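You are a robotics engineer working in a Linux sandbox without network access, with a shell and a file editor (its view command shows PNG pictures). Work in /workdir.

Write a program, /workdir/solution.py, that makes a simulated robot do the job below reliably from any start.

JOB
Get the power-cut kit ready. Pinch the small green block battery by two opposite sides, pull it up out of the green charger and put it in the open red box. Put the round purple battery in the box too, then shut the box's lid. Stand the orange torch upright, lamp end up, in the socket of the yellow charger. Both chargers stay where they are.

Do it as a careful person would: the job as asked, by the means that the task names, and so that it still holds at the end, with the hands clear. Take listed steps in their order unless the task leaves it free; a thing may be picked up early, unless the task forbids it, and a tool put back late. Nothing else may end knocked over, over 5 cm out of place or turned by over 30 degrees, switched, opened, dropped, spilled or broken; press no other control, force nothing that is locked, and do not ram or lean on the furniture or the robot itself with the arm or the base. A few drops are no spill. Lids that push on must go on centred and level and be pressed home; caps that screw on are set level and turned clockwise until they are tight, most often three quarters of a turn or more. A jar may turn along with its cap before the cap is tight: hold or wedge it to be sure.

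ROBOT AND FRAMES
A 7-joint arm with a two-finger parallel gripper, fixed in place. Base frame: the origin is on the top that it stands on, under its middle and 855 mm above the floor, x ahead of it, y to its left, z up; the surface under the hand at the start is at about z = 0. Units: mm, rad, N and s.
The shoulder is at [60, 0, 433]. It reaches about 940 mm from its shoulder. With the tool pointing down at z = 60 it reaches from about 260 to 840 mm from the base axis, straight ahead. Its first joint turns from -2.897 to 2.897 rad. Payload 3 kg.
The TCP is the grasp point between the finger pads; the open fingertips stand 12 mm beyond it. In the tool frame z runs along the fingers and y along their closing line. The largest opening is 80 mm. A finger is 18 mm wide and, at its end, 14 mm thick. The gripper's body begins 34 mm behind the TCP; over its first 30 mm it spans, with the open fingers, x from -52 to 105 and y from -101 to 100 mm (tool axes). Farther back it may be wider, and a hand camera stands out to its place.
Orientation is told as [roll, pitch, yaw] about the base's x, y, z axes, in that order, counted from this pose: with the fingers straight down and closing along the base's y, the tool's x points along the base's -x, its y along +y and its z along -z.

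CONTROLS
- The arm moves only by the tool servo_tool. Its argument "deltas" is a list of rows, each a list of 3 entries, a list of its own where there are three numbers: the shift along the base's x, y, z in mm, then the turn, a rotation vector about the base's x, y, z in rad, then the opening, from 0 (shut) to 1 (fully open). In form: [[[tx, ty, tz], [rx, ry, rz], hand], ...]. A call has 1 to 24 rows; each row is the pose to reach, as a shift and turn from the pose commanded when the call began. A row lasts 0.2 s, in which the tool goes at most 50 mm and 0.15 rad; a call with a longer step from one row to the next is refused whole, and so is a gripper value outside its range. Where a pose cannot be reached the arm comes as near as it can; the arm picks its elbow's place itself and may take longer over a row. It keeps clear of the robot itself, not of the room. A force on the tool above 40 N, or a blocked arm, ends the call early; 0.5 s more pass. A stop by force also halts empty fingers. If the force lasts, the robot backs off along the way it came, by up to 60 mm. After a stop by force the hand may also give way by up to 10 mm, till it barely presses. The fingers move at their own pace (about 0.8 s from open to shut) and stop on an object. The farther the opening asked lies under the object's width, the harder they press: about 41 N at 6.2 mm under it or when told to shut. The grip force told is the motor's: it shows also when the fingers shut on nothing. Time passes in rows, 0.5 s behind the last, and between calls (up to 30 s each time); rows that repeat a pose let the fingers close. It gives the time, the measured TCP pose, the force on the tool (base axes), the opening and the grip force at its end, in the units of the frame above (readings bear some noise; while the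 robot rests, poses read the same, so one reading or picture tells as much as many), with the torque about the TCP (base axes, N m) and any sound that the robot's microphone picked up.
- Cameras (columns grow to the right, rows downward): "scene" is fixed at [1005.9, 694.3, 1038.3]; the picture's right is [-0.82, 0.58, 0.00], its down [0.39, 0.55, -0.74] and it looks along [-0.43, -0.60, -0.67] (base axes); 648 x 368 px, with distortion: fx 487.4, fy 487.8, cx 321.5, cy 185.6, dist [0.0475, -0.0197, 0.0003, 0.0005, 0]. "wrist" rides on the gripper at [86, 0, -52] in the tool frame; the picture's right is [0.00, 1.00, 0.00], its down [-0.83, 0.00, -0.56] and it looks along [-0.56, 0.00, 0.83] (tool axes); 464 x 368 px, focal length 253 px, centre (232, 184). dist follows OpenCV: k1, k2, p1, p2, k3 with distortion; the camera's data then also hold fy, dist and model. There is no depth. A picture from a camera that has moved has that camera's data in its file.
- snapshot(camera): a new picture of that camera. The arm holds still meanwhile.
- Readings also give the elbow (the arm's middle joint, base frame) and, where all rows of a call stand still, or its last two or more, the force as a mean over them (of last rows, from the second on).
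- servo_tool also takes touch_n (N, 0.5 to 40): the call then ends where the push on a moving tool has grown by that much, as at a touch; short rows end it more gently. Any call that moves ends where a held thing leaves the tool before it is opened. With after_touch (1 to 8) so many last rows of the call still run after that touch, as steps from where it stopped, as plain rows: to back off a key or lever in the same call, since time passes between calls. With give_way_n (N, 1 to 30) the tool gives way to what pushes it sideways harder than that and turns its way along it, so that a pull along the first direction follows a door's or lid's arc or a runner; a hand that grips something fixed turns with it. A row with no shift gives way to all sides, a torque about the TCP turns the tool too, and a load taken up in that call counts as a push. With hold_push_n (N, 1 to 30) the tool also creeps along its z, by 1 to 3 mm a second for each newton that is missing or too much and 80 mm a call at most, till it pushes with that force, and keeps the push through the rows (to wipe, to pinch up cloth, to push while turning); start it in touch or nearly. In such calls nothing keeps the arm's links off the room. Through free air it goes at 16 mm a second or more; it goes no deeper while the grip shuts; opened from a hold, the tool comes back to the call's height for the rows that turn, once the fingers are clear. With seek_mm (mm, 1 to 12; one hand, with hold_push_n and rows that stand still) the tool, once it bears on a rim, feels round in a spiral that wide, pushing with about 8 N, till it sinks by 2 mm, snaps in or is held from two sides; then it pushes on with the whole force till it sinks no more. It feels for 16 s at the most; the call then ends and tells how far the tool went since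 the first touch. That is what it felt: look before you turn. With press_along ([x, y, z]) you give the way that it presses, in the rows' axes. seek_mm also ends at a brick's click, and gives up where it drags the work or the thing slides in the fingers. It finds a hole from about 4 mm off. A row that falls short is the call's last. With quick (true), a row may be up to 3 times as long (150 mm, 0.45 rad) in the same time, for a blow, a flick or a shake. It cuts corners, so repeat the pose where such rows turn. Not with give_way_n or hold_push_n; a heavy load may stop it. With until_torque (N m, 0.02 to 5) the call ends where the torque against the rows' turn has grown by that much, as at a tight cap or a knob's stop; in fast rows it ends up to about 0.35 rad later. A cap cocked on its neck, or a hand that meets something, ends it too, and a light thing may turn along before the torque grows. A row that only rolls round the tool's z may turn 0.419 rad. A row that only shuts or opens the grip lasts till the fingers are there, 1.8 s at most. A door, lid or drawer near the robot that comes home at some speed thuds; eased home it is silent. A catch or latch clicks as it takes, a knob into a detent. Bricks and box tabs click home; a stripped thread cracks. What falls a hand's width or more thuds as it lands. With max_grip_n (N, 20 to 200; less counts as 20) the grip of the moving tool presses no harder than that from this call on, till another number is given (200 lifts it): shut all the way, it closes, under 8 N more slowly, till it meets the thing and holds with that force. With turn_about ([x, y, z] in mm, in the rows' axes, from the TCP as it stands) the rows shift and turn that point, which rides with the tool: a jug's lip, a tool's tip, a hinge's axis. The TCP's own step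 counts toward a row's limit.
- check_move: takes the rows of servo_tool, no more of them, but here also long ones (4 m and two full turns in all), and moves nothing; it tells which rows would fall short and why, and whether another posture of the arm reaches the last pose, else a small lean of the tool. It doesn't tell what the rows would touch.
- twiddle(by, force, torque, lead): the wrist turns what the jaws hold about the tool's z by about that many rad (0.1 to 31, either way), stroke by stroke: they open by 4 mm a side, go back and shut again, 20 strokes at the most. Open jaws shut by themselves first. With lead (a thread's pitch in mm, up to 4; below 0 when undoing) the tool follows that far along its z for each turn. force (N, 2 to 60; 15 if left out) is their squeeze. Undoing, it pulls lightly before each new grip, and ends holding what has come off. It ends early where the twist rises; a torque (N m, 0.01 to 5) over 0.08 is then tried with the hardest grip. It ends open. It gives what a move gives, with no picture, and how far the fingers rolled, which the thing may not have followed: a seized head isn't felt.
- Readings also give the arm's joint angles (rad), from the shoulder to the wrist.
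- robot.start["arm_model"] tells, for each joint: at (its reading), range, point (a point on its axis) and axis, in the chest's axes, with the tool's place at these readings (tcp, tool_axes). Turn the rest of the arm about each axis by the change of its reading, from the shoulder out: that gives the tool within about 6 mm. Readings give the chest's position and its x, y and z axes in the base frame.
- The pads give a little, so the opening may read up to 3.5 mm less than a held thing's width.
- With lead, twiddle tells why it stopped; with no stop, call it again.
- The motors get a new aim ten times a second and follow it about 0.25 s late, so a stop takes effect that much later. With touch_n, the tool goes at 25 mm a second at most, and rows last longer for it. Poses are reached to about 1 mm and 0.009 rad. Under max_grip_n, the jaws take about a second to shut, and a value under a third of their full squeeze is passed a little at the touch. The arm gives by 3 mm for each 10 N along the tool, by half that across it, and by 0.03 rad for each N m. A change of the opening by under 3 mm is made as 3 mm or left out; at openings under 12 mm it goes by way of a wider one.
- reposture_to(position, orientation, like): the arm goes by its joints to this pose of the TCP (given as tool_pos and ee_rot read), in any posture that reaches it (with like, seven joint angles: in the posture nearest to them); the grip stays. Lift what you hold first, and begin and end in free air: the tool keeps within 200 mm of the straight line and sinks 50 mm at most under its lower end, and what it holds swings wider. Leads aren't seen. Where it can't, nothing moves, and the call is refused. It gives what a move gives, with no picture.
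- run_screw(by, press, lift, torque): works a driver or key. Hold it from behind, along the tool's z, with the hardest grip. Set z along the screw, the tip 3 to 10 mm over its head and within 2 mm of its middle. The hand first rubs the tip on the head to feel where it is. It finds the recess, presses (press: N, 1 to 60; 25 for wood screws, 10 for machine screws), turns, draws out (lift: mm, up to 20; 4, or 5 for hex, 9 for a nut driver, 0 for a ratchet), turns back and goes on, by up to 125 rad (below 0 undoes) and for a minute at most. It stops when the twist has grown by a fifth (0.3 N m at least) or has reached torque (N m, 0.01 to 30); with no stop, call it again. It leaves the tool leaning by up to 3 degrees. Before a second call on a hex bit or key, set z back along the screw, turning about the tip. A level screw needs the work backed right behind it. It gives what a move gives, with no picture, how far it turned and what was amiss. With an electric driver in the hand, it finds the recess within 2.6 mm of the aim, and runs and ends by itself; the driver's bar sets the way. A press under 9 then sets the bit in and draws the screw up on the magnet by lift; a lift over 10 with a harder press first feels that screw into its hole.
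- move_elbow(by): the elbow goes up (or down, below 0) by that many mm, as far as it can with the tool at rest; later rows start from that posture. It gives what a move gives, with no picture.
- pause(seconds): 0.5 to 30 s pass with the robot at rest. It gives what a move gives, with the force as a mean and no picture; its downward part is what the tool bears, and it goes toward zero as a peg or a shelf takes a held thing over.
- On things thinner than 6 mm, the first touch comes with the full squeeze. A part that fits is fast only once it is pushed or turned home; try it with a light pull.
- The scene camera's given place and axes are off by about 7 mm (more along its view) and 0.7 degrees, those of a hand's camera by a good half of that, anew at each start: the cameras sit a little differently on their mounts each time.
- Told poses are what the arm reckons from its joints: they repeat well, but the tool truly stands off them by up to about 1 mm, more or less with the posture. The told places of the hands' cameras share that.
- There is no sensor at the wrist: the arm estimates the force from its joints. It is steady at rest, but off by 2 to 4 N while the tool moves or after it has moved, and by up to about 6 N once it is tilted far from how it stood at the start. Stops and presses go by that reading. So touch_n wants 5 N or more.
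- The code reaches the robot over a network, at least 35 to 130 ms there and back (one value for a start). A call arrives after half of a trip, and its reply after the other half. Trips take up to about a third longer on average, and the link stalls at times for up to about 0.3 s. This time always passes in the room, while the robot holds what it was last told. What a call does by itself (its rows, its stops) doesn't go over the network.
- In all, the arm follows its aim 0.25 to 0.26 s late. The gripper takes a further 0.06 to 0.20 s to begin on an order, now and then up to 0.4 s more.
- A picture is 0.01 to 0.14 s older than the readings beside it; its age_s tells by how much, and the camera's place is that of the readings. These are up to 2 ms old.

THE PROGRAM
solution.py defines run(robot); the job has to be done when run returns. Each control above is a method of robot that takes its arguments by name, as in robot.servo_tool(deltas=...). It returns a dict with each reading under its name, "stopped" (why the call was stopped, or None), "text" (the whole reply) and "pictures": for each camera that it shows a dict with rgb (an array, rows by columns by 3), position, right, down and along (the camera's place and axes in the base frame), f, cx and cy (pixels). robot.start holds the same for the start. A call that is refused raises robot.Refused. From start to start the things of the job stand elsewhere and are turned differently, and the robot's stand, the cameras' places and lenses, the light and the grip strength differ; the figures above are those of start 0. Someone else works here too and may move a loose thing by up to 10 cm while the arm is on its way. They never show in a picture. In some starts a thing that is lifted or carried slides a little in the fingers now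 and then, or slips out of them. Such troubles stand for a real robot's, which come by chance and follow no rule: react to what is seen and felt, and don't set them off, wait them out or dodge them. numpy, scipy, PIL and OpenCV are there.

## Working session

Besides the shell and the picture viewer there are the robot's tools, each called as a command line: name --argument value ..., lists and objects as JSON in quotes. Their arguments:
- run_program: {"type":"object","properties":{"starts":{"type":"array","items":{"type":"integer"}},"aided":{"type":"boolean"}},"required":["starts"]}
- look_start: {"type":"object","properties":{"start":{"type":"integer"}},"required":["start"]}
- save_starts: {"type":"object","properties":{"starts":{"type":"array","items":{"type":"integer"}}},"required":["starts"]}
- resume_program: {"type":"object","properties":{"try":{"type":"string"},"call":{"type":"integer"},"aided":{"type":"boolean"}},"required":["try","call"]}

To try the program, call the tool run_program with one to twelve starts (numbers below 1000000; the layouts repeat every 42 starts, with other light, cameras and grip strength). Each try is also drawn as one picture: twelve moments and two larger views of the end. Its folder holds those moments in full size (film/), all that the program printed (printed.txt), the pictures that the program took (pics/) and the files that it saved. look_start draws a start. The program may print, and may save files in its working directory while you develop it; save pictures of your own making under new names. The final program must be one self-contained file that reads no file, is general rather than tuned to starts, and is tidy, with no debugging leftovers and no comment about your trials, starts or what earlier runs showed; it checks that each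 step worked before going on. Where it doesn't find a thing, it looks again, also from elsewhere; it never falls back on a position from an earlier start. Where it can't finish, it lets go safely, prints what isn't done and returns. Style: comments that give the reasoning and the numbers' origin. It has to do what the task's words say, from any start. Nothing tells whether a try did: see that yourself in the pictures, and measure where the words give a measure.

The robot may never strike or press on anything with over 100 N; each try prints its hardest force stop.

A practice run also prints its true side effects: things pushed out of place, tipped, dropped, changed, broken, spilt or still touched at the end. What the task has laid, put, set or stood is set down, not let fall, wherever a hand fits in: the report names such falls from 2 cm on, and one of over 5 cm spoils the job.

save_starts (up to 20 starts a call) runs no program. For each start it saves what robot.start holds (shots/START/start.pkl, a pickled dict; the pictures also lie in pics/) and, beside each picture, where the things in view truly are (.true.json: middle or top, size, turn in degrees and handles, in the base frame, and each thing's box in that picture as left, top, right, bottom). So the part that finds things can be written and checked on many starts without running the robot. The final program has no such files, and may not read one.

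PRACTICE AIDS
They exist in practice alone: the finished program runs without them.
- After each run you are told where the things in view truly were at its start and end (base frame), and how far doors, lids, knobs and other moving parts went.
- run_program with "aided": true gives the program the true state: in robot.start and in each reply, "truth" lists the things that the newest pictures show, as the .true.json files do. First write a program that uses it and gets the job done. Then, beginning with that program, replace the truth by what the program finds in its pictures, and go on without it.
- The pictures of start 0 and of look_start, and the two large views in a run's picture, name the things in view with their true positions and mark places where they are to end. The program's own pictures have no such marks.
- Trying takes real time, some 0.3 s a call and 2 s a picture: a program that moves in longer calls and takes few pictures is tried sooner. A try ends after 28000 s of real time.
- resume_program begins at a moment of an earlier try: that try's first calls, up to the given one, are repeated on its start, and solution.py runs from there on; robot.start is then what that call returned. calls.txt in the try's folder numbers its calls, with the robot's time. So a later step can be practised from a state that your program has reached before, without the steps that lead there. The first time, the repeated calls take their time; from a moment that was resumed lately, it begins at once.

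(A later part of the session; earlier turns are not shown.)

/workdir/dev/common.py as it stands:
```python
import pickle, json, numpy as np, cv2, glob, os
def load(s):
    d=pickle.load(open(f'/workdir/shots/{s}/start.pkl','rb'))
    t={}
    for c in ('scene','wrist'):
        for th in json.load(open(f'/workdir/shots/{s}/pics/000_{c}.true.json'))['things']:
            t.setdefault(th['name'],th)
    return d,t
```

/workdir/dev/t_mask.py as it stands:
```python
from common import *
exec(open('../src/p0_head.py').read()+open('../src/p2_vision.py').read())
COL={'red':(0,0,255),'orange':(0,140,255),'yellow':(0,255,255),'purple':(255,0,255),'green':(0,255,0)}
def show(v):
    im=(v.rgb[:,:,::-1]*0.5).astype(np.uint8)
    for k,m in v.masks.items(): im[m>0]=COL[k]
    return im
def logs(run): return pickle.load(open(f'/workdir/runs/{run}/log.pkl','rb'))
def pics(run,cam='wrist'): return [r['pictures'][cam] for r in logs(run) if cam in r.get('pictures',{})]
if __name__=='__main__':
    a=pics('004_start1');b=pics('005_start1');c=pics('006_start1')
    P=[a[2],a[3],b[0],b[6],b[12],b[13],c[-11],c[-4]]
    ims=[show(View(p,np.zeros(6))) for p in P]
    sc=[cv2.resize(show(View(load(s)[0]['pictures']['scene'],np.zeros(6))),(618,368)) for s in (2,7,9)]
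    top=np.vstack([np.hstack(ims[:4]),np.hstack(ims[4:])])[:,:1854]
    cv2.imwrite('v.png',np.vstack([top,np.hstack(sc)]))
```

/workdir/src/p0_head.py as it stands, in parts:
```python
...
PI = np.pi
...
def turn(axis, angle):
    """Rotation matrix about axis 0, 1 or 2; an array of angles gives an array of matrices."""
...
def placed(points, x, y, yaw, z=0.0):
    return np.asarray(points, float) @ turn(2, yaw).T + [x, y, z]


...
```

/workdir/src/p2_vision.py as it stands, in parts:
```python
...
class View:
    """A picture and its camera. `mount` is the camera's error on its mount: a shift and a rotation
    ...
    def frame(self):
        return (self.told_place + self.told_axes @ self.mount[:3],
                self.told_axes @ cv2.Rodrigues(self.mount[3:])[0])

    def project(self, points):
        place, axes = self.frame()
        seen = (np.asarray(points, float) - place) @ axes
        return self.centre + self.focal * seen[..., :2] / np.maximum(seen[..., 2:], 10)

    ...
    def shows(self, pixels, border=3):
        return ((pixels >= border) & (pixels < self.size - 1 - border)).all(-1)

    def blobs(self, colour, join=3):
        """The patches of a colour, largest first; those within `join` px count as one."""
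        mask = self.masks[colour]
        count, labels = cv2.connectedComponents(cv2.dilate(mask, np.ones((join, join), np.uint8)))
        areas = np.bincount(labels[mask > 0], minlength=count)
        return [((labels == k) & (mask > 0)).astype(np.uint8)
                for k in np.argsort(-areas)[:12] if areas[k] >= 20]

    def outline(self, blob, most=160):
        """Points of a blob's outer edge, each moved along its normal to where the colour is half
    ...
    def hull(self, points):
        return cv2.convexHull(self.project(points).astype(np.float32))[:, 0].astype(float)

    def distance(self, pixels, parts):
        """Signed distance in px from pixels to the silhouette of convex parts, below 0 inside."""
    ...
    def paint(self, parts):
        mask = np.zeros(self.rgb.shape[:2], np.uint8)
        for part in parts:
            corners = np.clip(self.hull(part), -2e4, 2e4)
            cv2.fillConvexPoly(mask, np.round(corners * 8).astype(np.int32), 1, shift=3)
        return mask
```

View /workdir/dev/v.png

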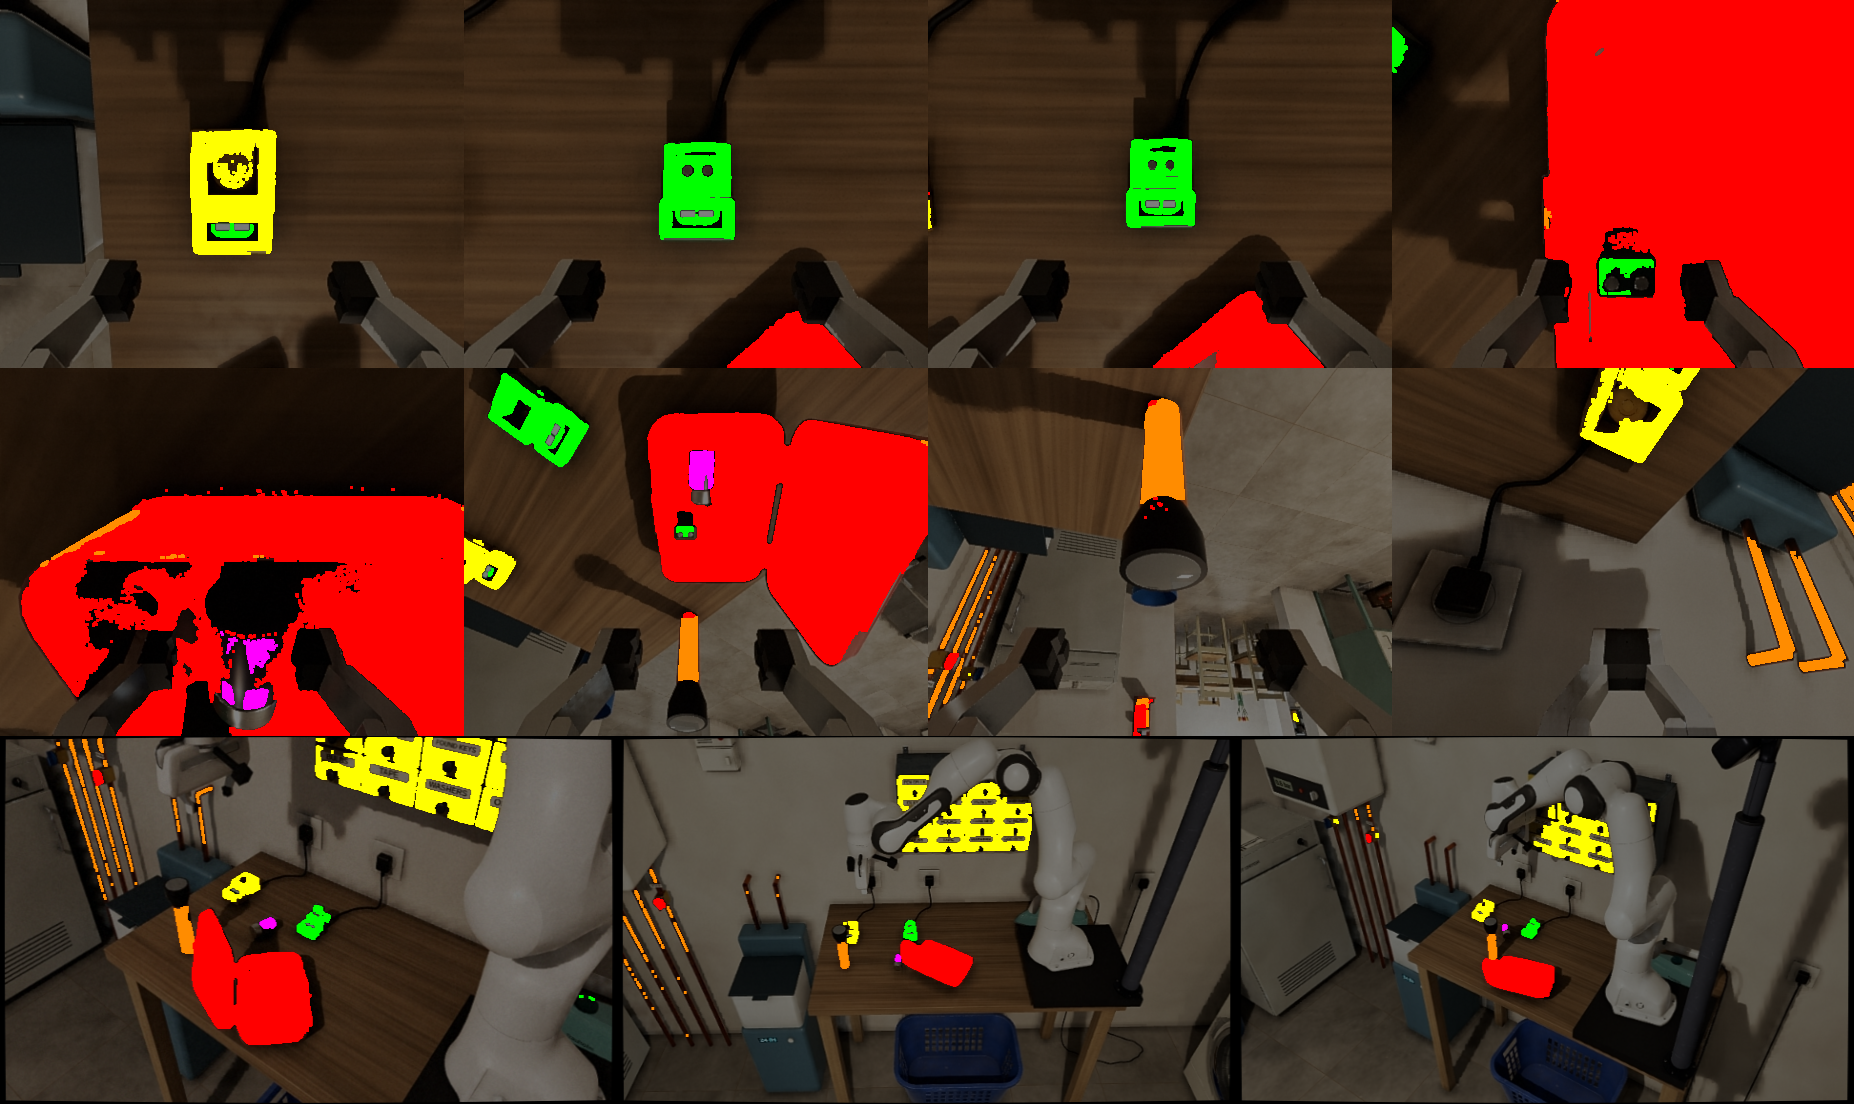

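```bash
cd /workdir/dev; cat > t_dims.py <<'E'
from t_mask import *
a=pics('004_start1');b=pics('005_start1');c=pics('006_start1')
mount=np.zeros(6)
A=[View(p,mount) for p in a];B=[View(p,mount) for p in b];C=[View(p,mount) for p in c]
S0=View(load(1)[0]['pictures']['wrist'],mount)
def ring(r,z,n=24): t=np.arange(n)*2*PI/n; return np.c_[r*np.cos(t),r*np.sin(t),np.full(n,z)]
def slab(x0,x1,y0,y1,z0,z1,r,r0=None,inset=0):
    t=np.linspace(0,PI/2,5);P=[]
    for k,(x,y) in enumerate(((x1-r,y1-r),(x0+r,y1-r),(x0+r,y0+r),(x1-r,y0+r))):
        for z,rr in((z0,r-inset),(z1,r)): P.append(np.c_[x+rr*np.cos(t+k*PI/2),y+rr*np.sin(t+k*PI/2),np.full(5,z)])
    return np.vstack(P)
def leds(v,near):
    g=v.rgb.astype(float); w=g[...,1]
    n,lab,st,cen=cv2.connectedComponentsWithStats(((w>200)&(g[...,1]>=g[...,0]-3)).astype(np.uint8))
    out=[]
    for k in range(1,n):
        if st[k,4]>=8 and np.linalg.norm(cen[k]-near)<25: out.append(cen[k])
    return out
obs=[]
for v in A+B[:2]+B[7:8]+B[13:14]+C[-5:-4]+[S0]:
    for k,(x,y,ly) in enumerate(((550,-170,35),(790,-170,43))):
        P=np.array([[x-7,y+ly,22],[x+7,y+ly,22]]);uv=v.project(P)
        if not v.shows(uv,8).all(): continue
        l=leds(v,uv.mean(0))
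        if len(l)==2:
            l=np.array(l)
            if (l[1]-l[0])@(uv[1]-uv[0])<0: l=l[::-1]
            obs.append((v,k,l))
print(len(obs))
def f(x):
    mount[:]=x[:6]*[1,1,1,.01,.01,.01]; r=[]
    for v,k,l in obs:
        X=(550,790)[k]; P=np.array([[X-x[6],-170+x[7+k],x[9]],[X+x[6],-170+x[7+k],x[9]]]); r.append((v.project(P)-l).ravel())
    return np.concatenate(r+[x[:6]/[4,4,4,.7,.7,.7]*.3])
r=least_squares(f,np.r_[np.zeros(6),7,35,43,22]);f(r.x);print(r.x.round(2),r.fun.std(), np.sqrt(np.diag(np.linalg.inv(r.jac.T@r.jac))).round(1)*.4);print(r.fun[:-6].reshape(-1,4).mean(1).round(1))
def fitdims(name,model,x0,views,colour):
    O=[]
    for v in views:
        m=v.paint(model(np.array(x0,float))[0]);bl=[b for b in v.blobs(colour) if (b&m).sum()>.5*b.sum()]
        if bl: O.append((v,v.outline(bl[0])))
    def f(x):
        P,H=model(x);r=[]
        for v,o in O:
            d=v.distance(o,P)
            if H: d=np.maximum(d,-v.distance(o,H))
            r.append(d)
        return np.concatenate(r+[(x-x0)*.02])
    r=least_squares(f,np.array(x0,float),loss='cauchy',f_scale=.7,diff_step=None,jac=lambda x:np.stack([(f(x+e*.05)-f(x-e*.05))/.1 for e in np.eye(len(x))],1))
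    print(name,len(O),r.x.round(1),'med',np.median(np.abs(r.fun)).round(2),'inl',(np.abs(r.fun)<1).mean().round(2))
    return r.x,O
if __name__=='__main__':
    fitdims('yellow',lambda x:([placed(slab(-x[0],x[0],-x[1],x[2],0,x[3],1.5),790,-170,0),placed(slab(-x[4],x[4],x[2]+1,x[5],0,x[6],2.5),790,-170,0)],[]),[29,29,29,34,30,63,22],A[:3]+[S0]+C[-5:-4]+B[13:14],'yellow')
    fitdims('green',lambda x:([placed(slab(-x[0],x[0],-x[1],x[2],0,x[3],1.5),550,-170,0),placed(slab(-x[4],x[4],x[2]+1,x[5],0,x[6],2.5),550,-170,0),placed(slab(-13,13,-8.5,8.5,13,x[7],1.5),550,-170,0)],[]),[25,20,20,34,30,54,22,59],A[3:]+[S0]+B[:2],'green')
    def torch(x): return [placed(np.vstack([ring(x[0]-x[5],0),ring(x[0],x[5]),ring(x[0],x[1])]),684,172,0)],[placed(np.vstack([ring(x[2],x[1]),ring(26,x[3]),ring(26,172)]),684,172,0)]
    fitdims('torch',torch,[16,125,16.5,150,0,2],A[5:6]+[S0]+C[-12:-9]+A[8:9],'orange')
    Ry=turn(0,-PI/2)
    for sg in(1,-1):
      fitdims('cell',lambda x:([placed(np.vstack([ring(x[0],-sg*x[1]),ring(x[0],sg*x[2])])@Ry.T,769,32,np.radians(-58),16)],[]),[16,29,12],A[:1]+A[4:6]+[S0]+B[8:9],'purple')
    def box(x):
        base=slab(-x[0],x[0],-x[1],x[1],0,x[2],x[3],inset=x[4])
        lid=slab(-x[0],x[0],-x[1]-71,x[1]-71,x[5],x[6],x[3],inset=x[7])
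        lid=lid@turn(0,-np.radians(105)).T+[0,71,45]
        return [placed(p,490,54,np.radians(42)) for p in(base,lid)],[]
    fitdims('box',box,[105,69,43,25,3,27,0,3],A[6:9]+[S0]+B[7:8],'red')
E
python3 t_dims.py
```

```text
11
[-1.12 -0.88 -4.72 -0.2   0.06 -0.42  6.88 33.26 41.65 24.01] 0.44663184458376004 [0.32 0.44 0.56 0.16 0.12 0.08 0.08 0.2  0.2  0.48]
[ 0.2  0.  -0.3 -0.  -0.5  0.  -0.1  0.3 -0.2  0.5  0.2]
yellow 6 [27.8 28.  28.6 35.2 28.7 63.2 22.5] med 0.36 inl 0.75
green 7 [24.7 19.8 20.2 32.6 29.7 53.1 20.1 54.4] med 0.63 inl 0.71
torch 6 [ 16.1 124.7  15.4 142.2   0.    1.7] med 0.42 inl 0.82
cell 5 [16.2 22.2 12.6] med 0.83 inl 0.59
cell 5 [16.2 12.6 22.2] med 0.83 inl 0.59
box 5 [105.1  69.6  41.9  25.6   6.1  23.9   3.    2.9] med 0.72 inl 0.63
```

```bash
cd /workdir/dev; cat > t_dims2.py <<'E'
from t_dims import *
def over(v,o,parts,S=4,W=150):
    cen=o.mean(0); ext=max(np.ptp(o,axis=0).max()+24,60); S=450/ext
    M=np.array([[S,0,225-S*cen[0]],[0,S,225-S*cen[1]]])
    im=cv2.warpAffine(v.rgb[:,:,::-1].copy(),M,(450,450),flags=cv2.INTER_CUBIC)
    im=(255*(im/255)**.7).astype(np.uint8)
    for p in parts: cv2.polylines(im,[np.round(v.hull(p)*S+M[:,2]).astype(np.int32)],True,(255,255,0),1)
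    for q in o: cv2.circle(im,tuple(np.round(q*S+M[:,2]).astype(int)),1,(255,0,255),-1)
    return im
if __name__=='__main__':
  ims=[]
  def run(name,model,x0,views,col,idx):
    x,O=fitdims(name,model,x0,views,col)
    for i in idx: ims.append(over(O[i][0],O[i][1],sum(model(x),[])))
  run('green',lambda x:([placed(slab(-x[0],x[0],-x[1],x[2],0,x[3],1.5),550,-170,0),placed(slab(-x[4],x[4],x[2]+1,x[5],0,x[6],2.5),550,-170,0),placed(slab(-13,13,-8.5,8.5,13,x[7],1.5),550,-170,0)],[]),[25,20,20,34,30,54,22,59],A[3:]+[S0]+B[:2],'green',[0,3])
  def torch(x): return [placed(np.vstack([ring(x[0]-x[5],0),ring(x[0],x[5]),ring(x[0],x[1])]),684,172,0)],[placed(np.vstack([ring(x[2],x[1]),ring(26,x[3]),ring(26,172)]),684,172,0)]
  run('torch',torch,[16,125,16.5,150,0,2],A[5:6]+[S0]+C[-12:-9]+A[8:9],'orange',[0,3])
  Ry=turn(1,PI/2)
  run('cell',lambda x:([placed(np.vstack([ring(x[0],-x[1]),ring(x[0],x[2])])@Ry.T,769,32,np.radians(32),16)],[placed(np.vstack([ring(x[0],29),ring(x[0],x[2])])@Ry.T,769,32,np.radians(32),16)][:0]),[16,29,12],A[:1]+A[4:6]+[S0]+B[8:9],'purple',[1])
  def box(x):
        base=slab(-x[0],x[0],-x[1],x[1],0,x[2],x[3],inset=x[4])
        lid=slab(-x[0],x[0],-x[1]-71,x[1]-71,x[5],x[6],x[3],inset=x[7])
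        lid=lid@turn(0,-np.radians(105)).T+[0,71,45]
        return [placed(p,490,54,np.radians(42)) for p in(base,lid)],[]
  run('box',box,[105,69,43,25,3,27,0,3],A[6:9]+[S0]+B[7:8],'red',[0,2,1])
  v=C[-10];im=cv2.resize(v.rgb[:,:,::-1],None,fx=1,fy=1)
  cv2.imwrite('v.png',np.vstack([np.hstack(ims[:4]),np.hstack(ims[4:8])]))
  # head profile from the dark silhouette
  for v in (C[-10],C[-11]):
    g=v.rgb.max(2)
    for row in range(135,330,12):
        xs=np.where(g[row,140:330]<45)[0]+140
        if len(xs)>20:
            pl,ax=v.frame();out=[]
            for x in(xs[0]-.5,xs[-1]+.5):
                ray=ax@np.append((np.array([x,row])-v.centre)/v.focal,1);t=(np.array([684,172])-pl[:2])@ray[:2]/(ray[:2]@ray[:2]);P=pl+t*ray;out.append((np.hypot(P[0]-684,P[1]-172),P[2]))
            print(np.round(np.mean(out,0),1),end=' ')
    print()
E
python3 t_dims2.py | tail -6
```

```text
green 7 [24.7 19.8 20.2 32.6 29.7 53.1 20.1 54.4] med 0.63 inl 0.71
torch 6 [ 16.1 124.7  15.4 142.2   0.    1.7] med 0.42 inl 0.82
cell 5 [16.2 22.2 12.6] med 0.83 inl 0.59
box 5 [105.1  69.6  41.9  25.6   6.1  23.9   3.    2.9] med 0.72 inl 0.63
[ 13.  119.9] [ 16.9 126.8] [ 19.  133.1] [ 21.4 139. ] [ 23.3 144.5] [ 24.8 149.7] [ 30.4 155.2] [ 35.3 160. ] [ 30.  163.4] [ 26.6 166.9] [ 26.  170.7] 
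[ 13.5 117.8] [ 18.8 130.1] [ 22.7 141.5] [ 23.8 151.3] [ 24.3 160.4] 
```

View /workdir/dev/v.png

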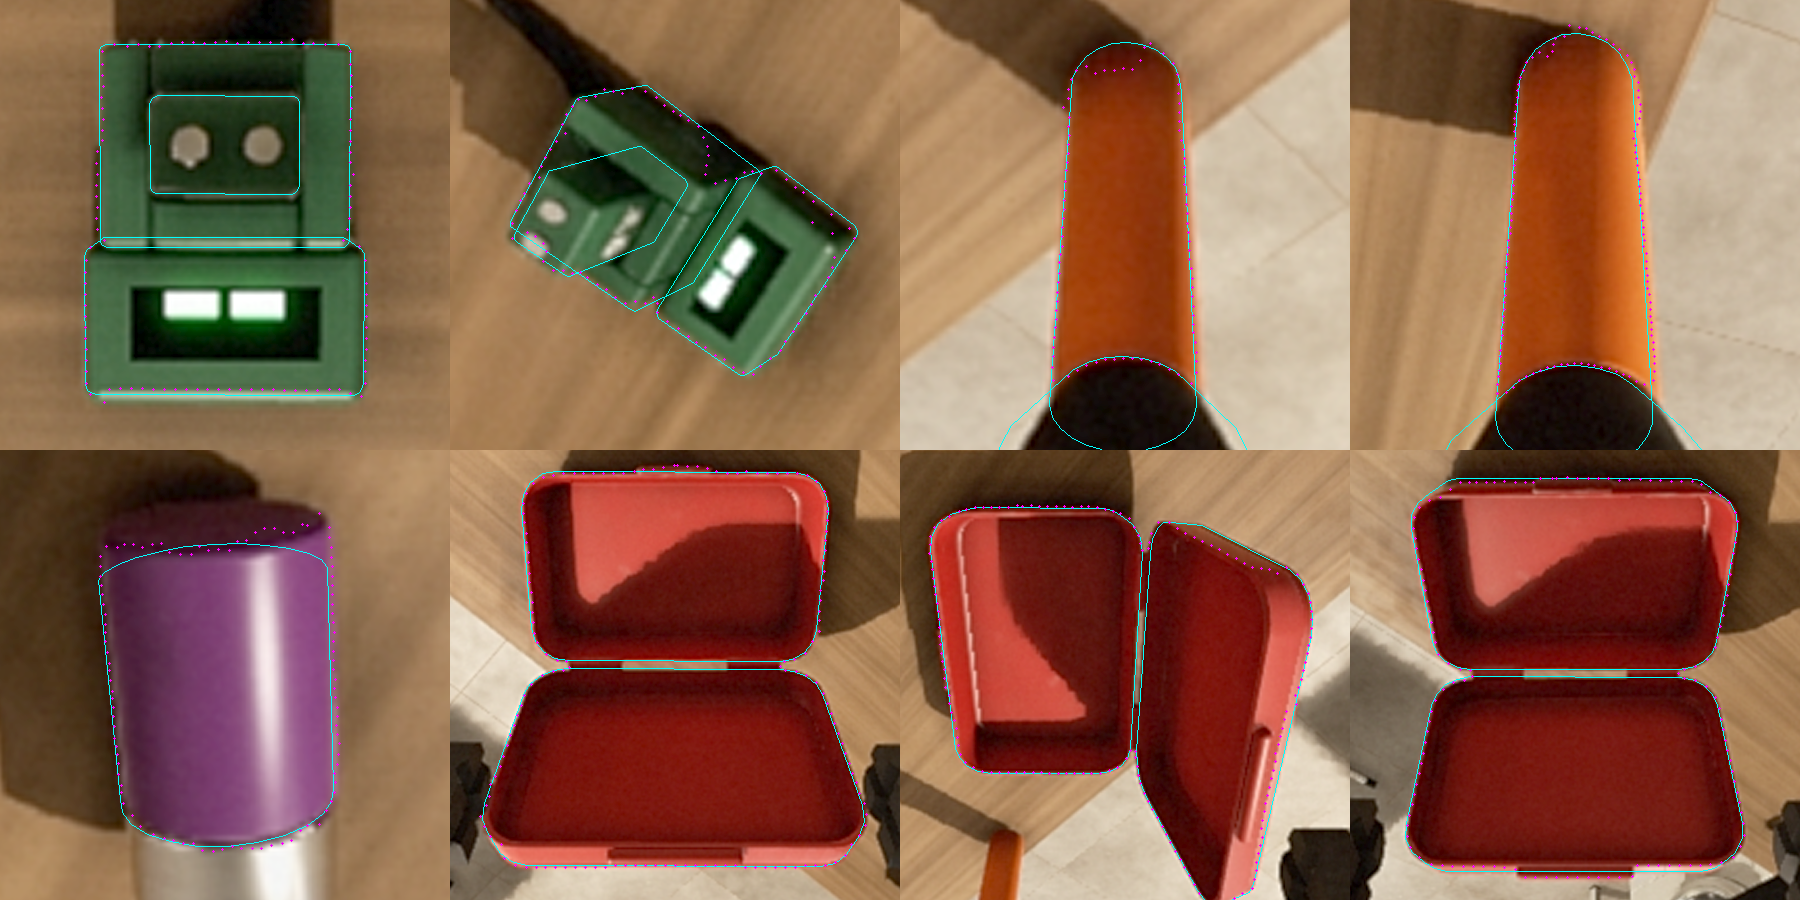

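```bash
cd /workdir
cd dev; cat > t_room.py <<'E'
from t_mask import *
def boxlines(im,v,lo,hi,fr,col,S):
    C=np.array([[(lo,hi)[i][0],(lo,hi)[j][1],(lo,hi)[k][2]] for i in(0,1) for j in(0,1) for k in(0,1)],float)
    uv=(v.project(placed(C,*fr))*S).astype(int)
    for i in range(8):
        for b in(1,2,4):
            if not i&b: cv2.line(im,tuple(uv[i]),tuple(uv[i|b]),col,1)
ims=[]
for s in (7,41,38,35,10,37):
    d,t=load(s);v=View(d['pictures']['scene'],np.zeros(6));S=1.45
    g=t['charged spare battery'];fr=(g['centre'][0],g['centre'][1],np.radians(g['yaw'])+PI)
    im=cv2.resize(v.rgb[:,:,::-1],None,fx=S,fy=S,interpolation=cv2.INTER_CUBIC)
    boxlines(im,v,(-432,-190,335),(32,-8,620),fr,(0,255,0),S)
    boxlines(im,v,(-700,-170,-1),(360,400,0),fr,(255,255,0),S)
    boxlines(im,v,(-680,-170,0),(-330,20,150),fr,(255,0,255),S)
    boxlines(im,v,(-145,115,0),(-95,165,700),(0,0,0),(0,0,255),S)
    boxlines(im,v,(-170,-170,0),(210,170,100),(0,0,0),(0,255,255),S)
    ims.append(im)
cv2.imwrite('v.png',np.vstack([np.hstack(ims[i:i+2]) for i in (0,2,4)]))
E
python3 t_room.py
```

```text
(no output)
```

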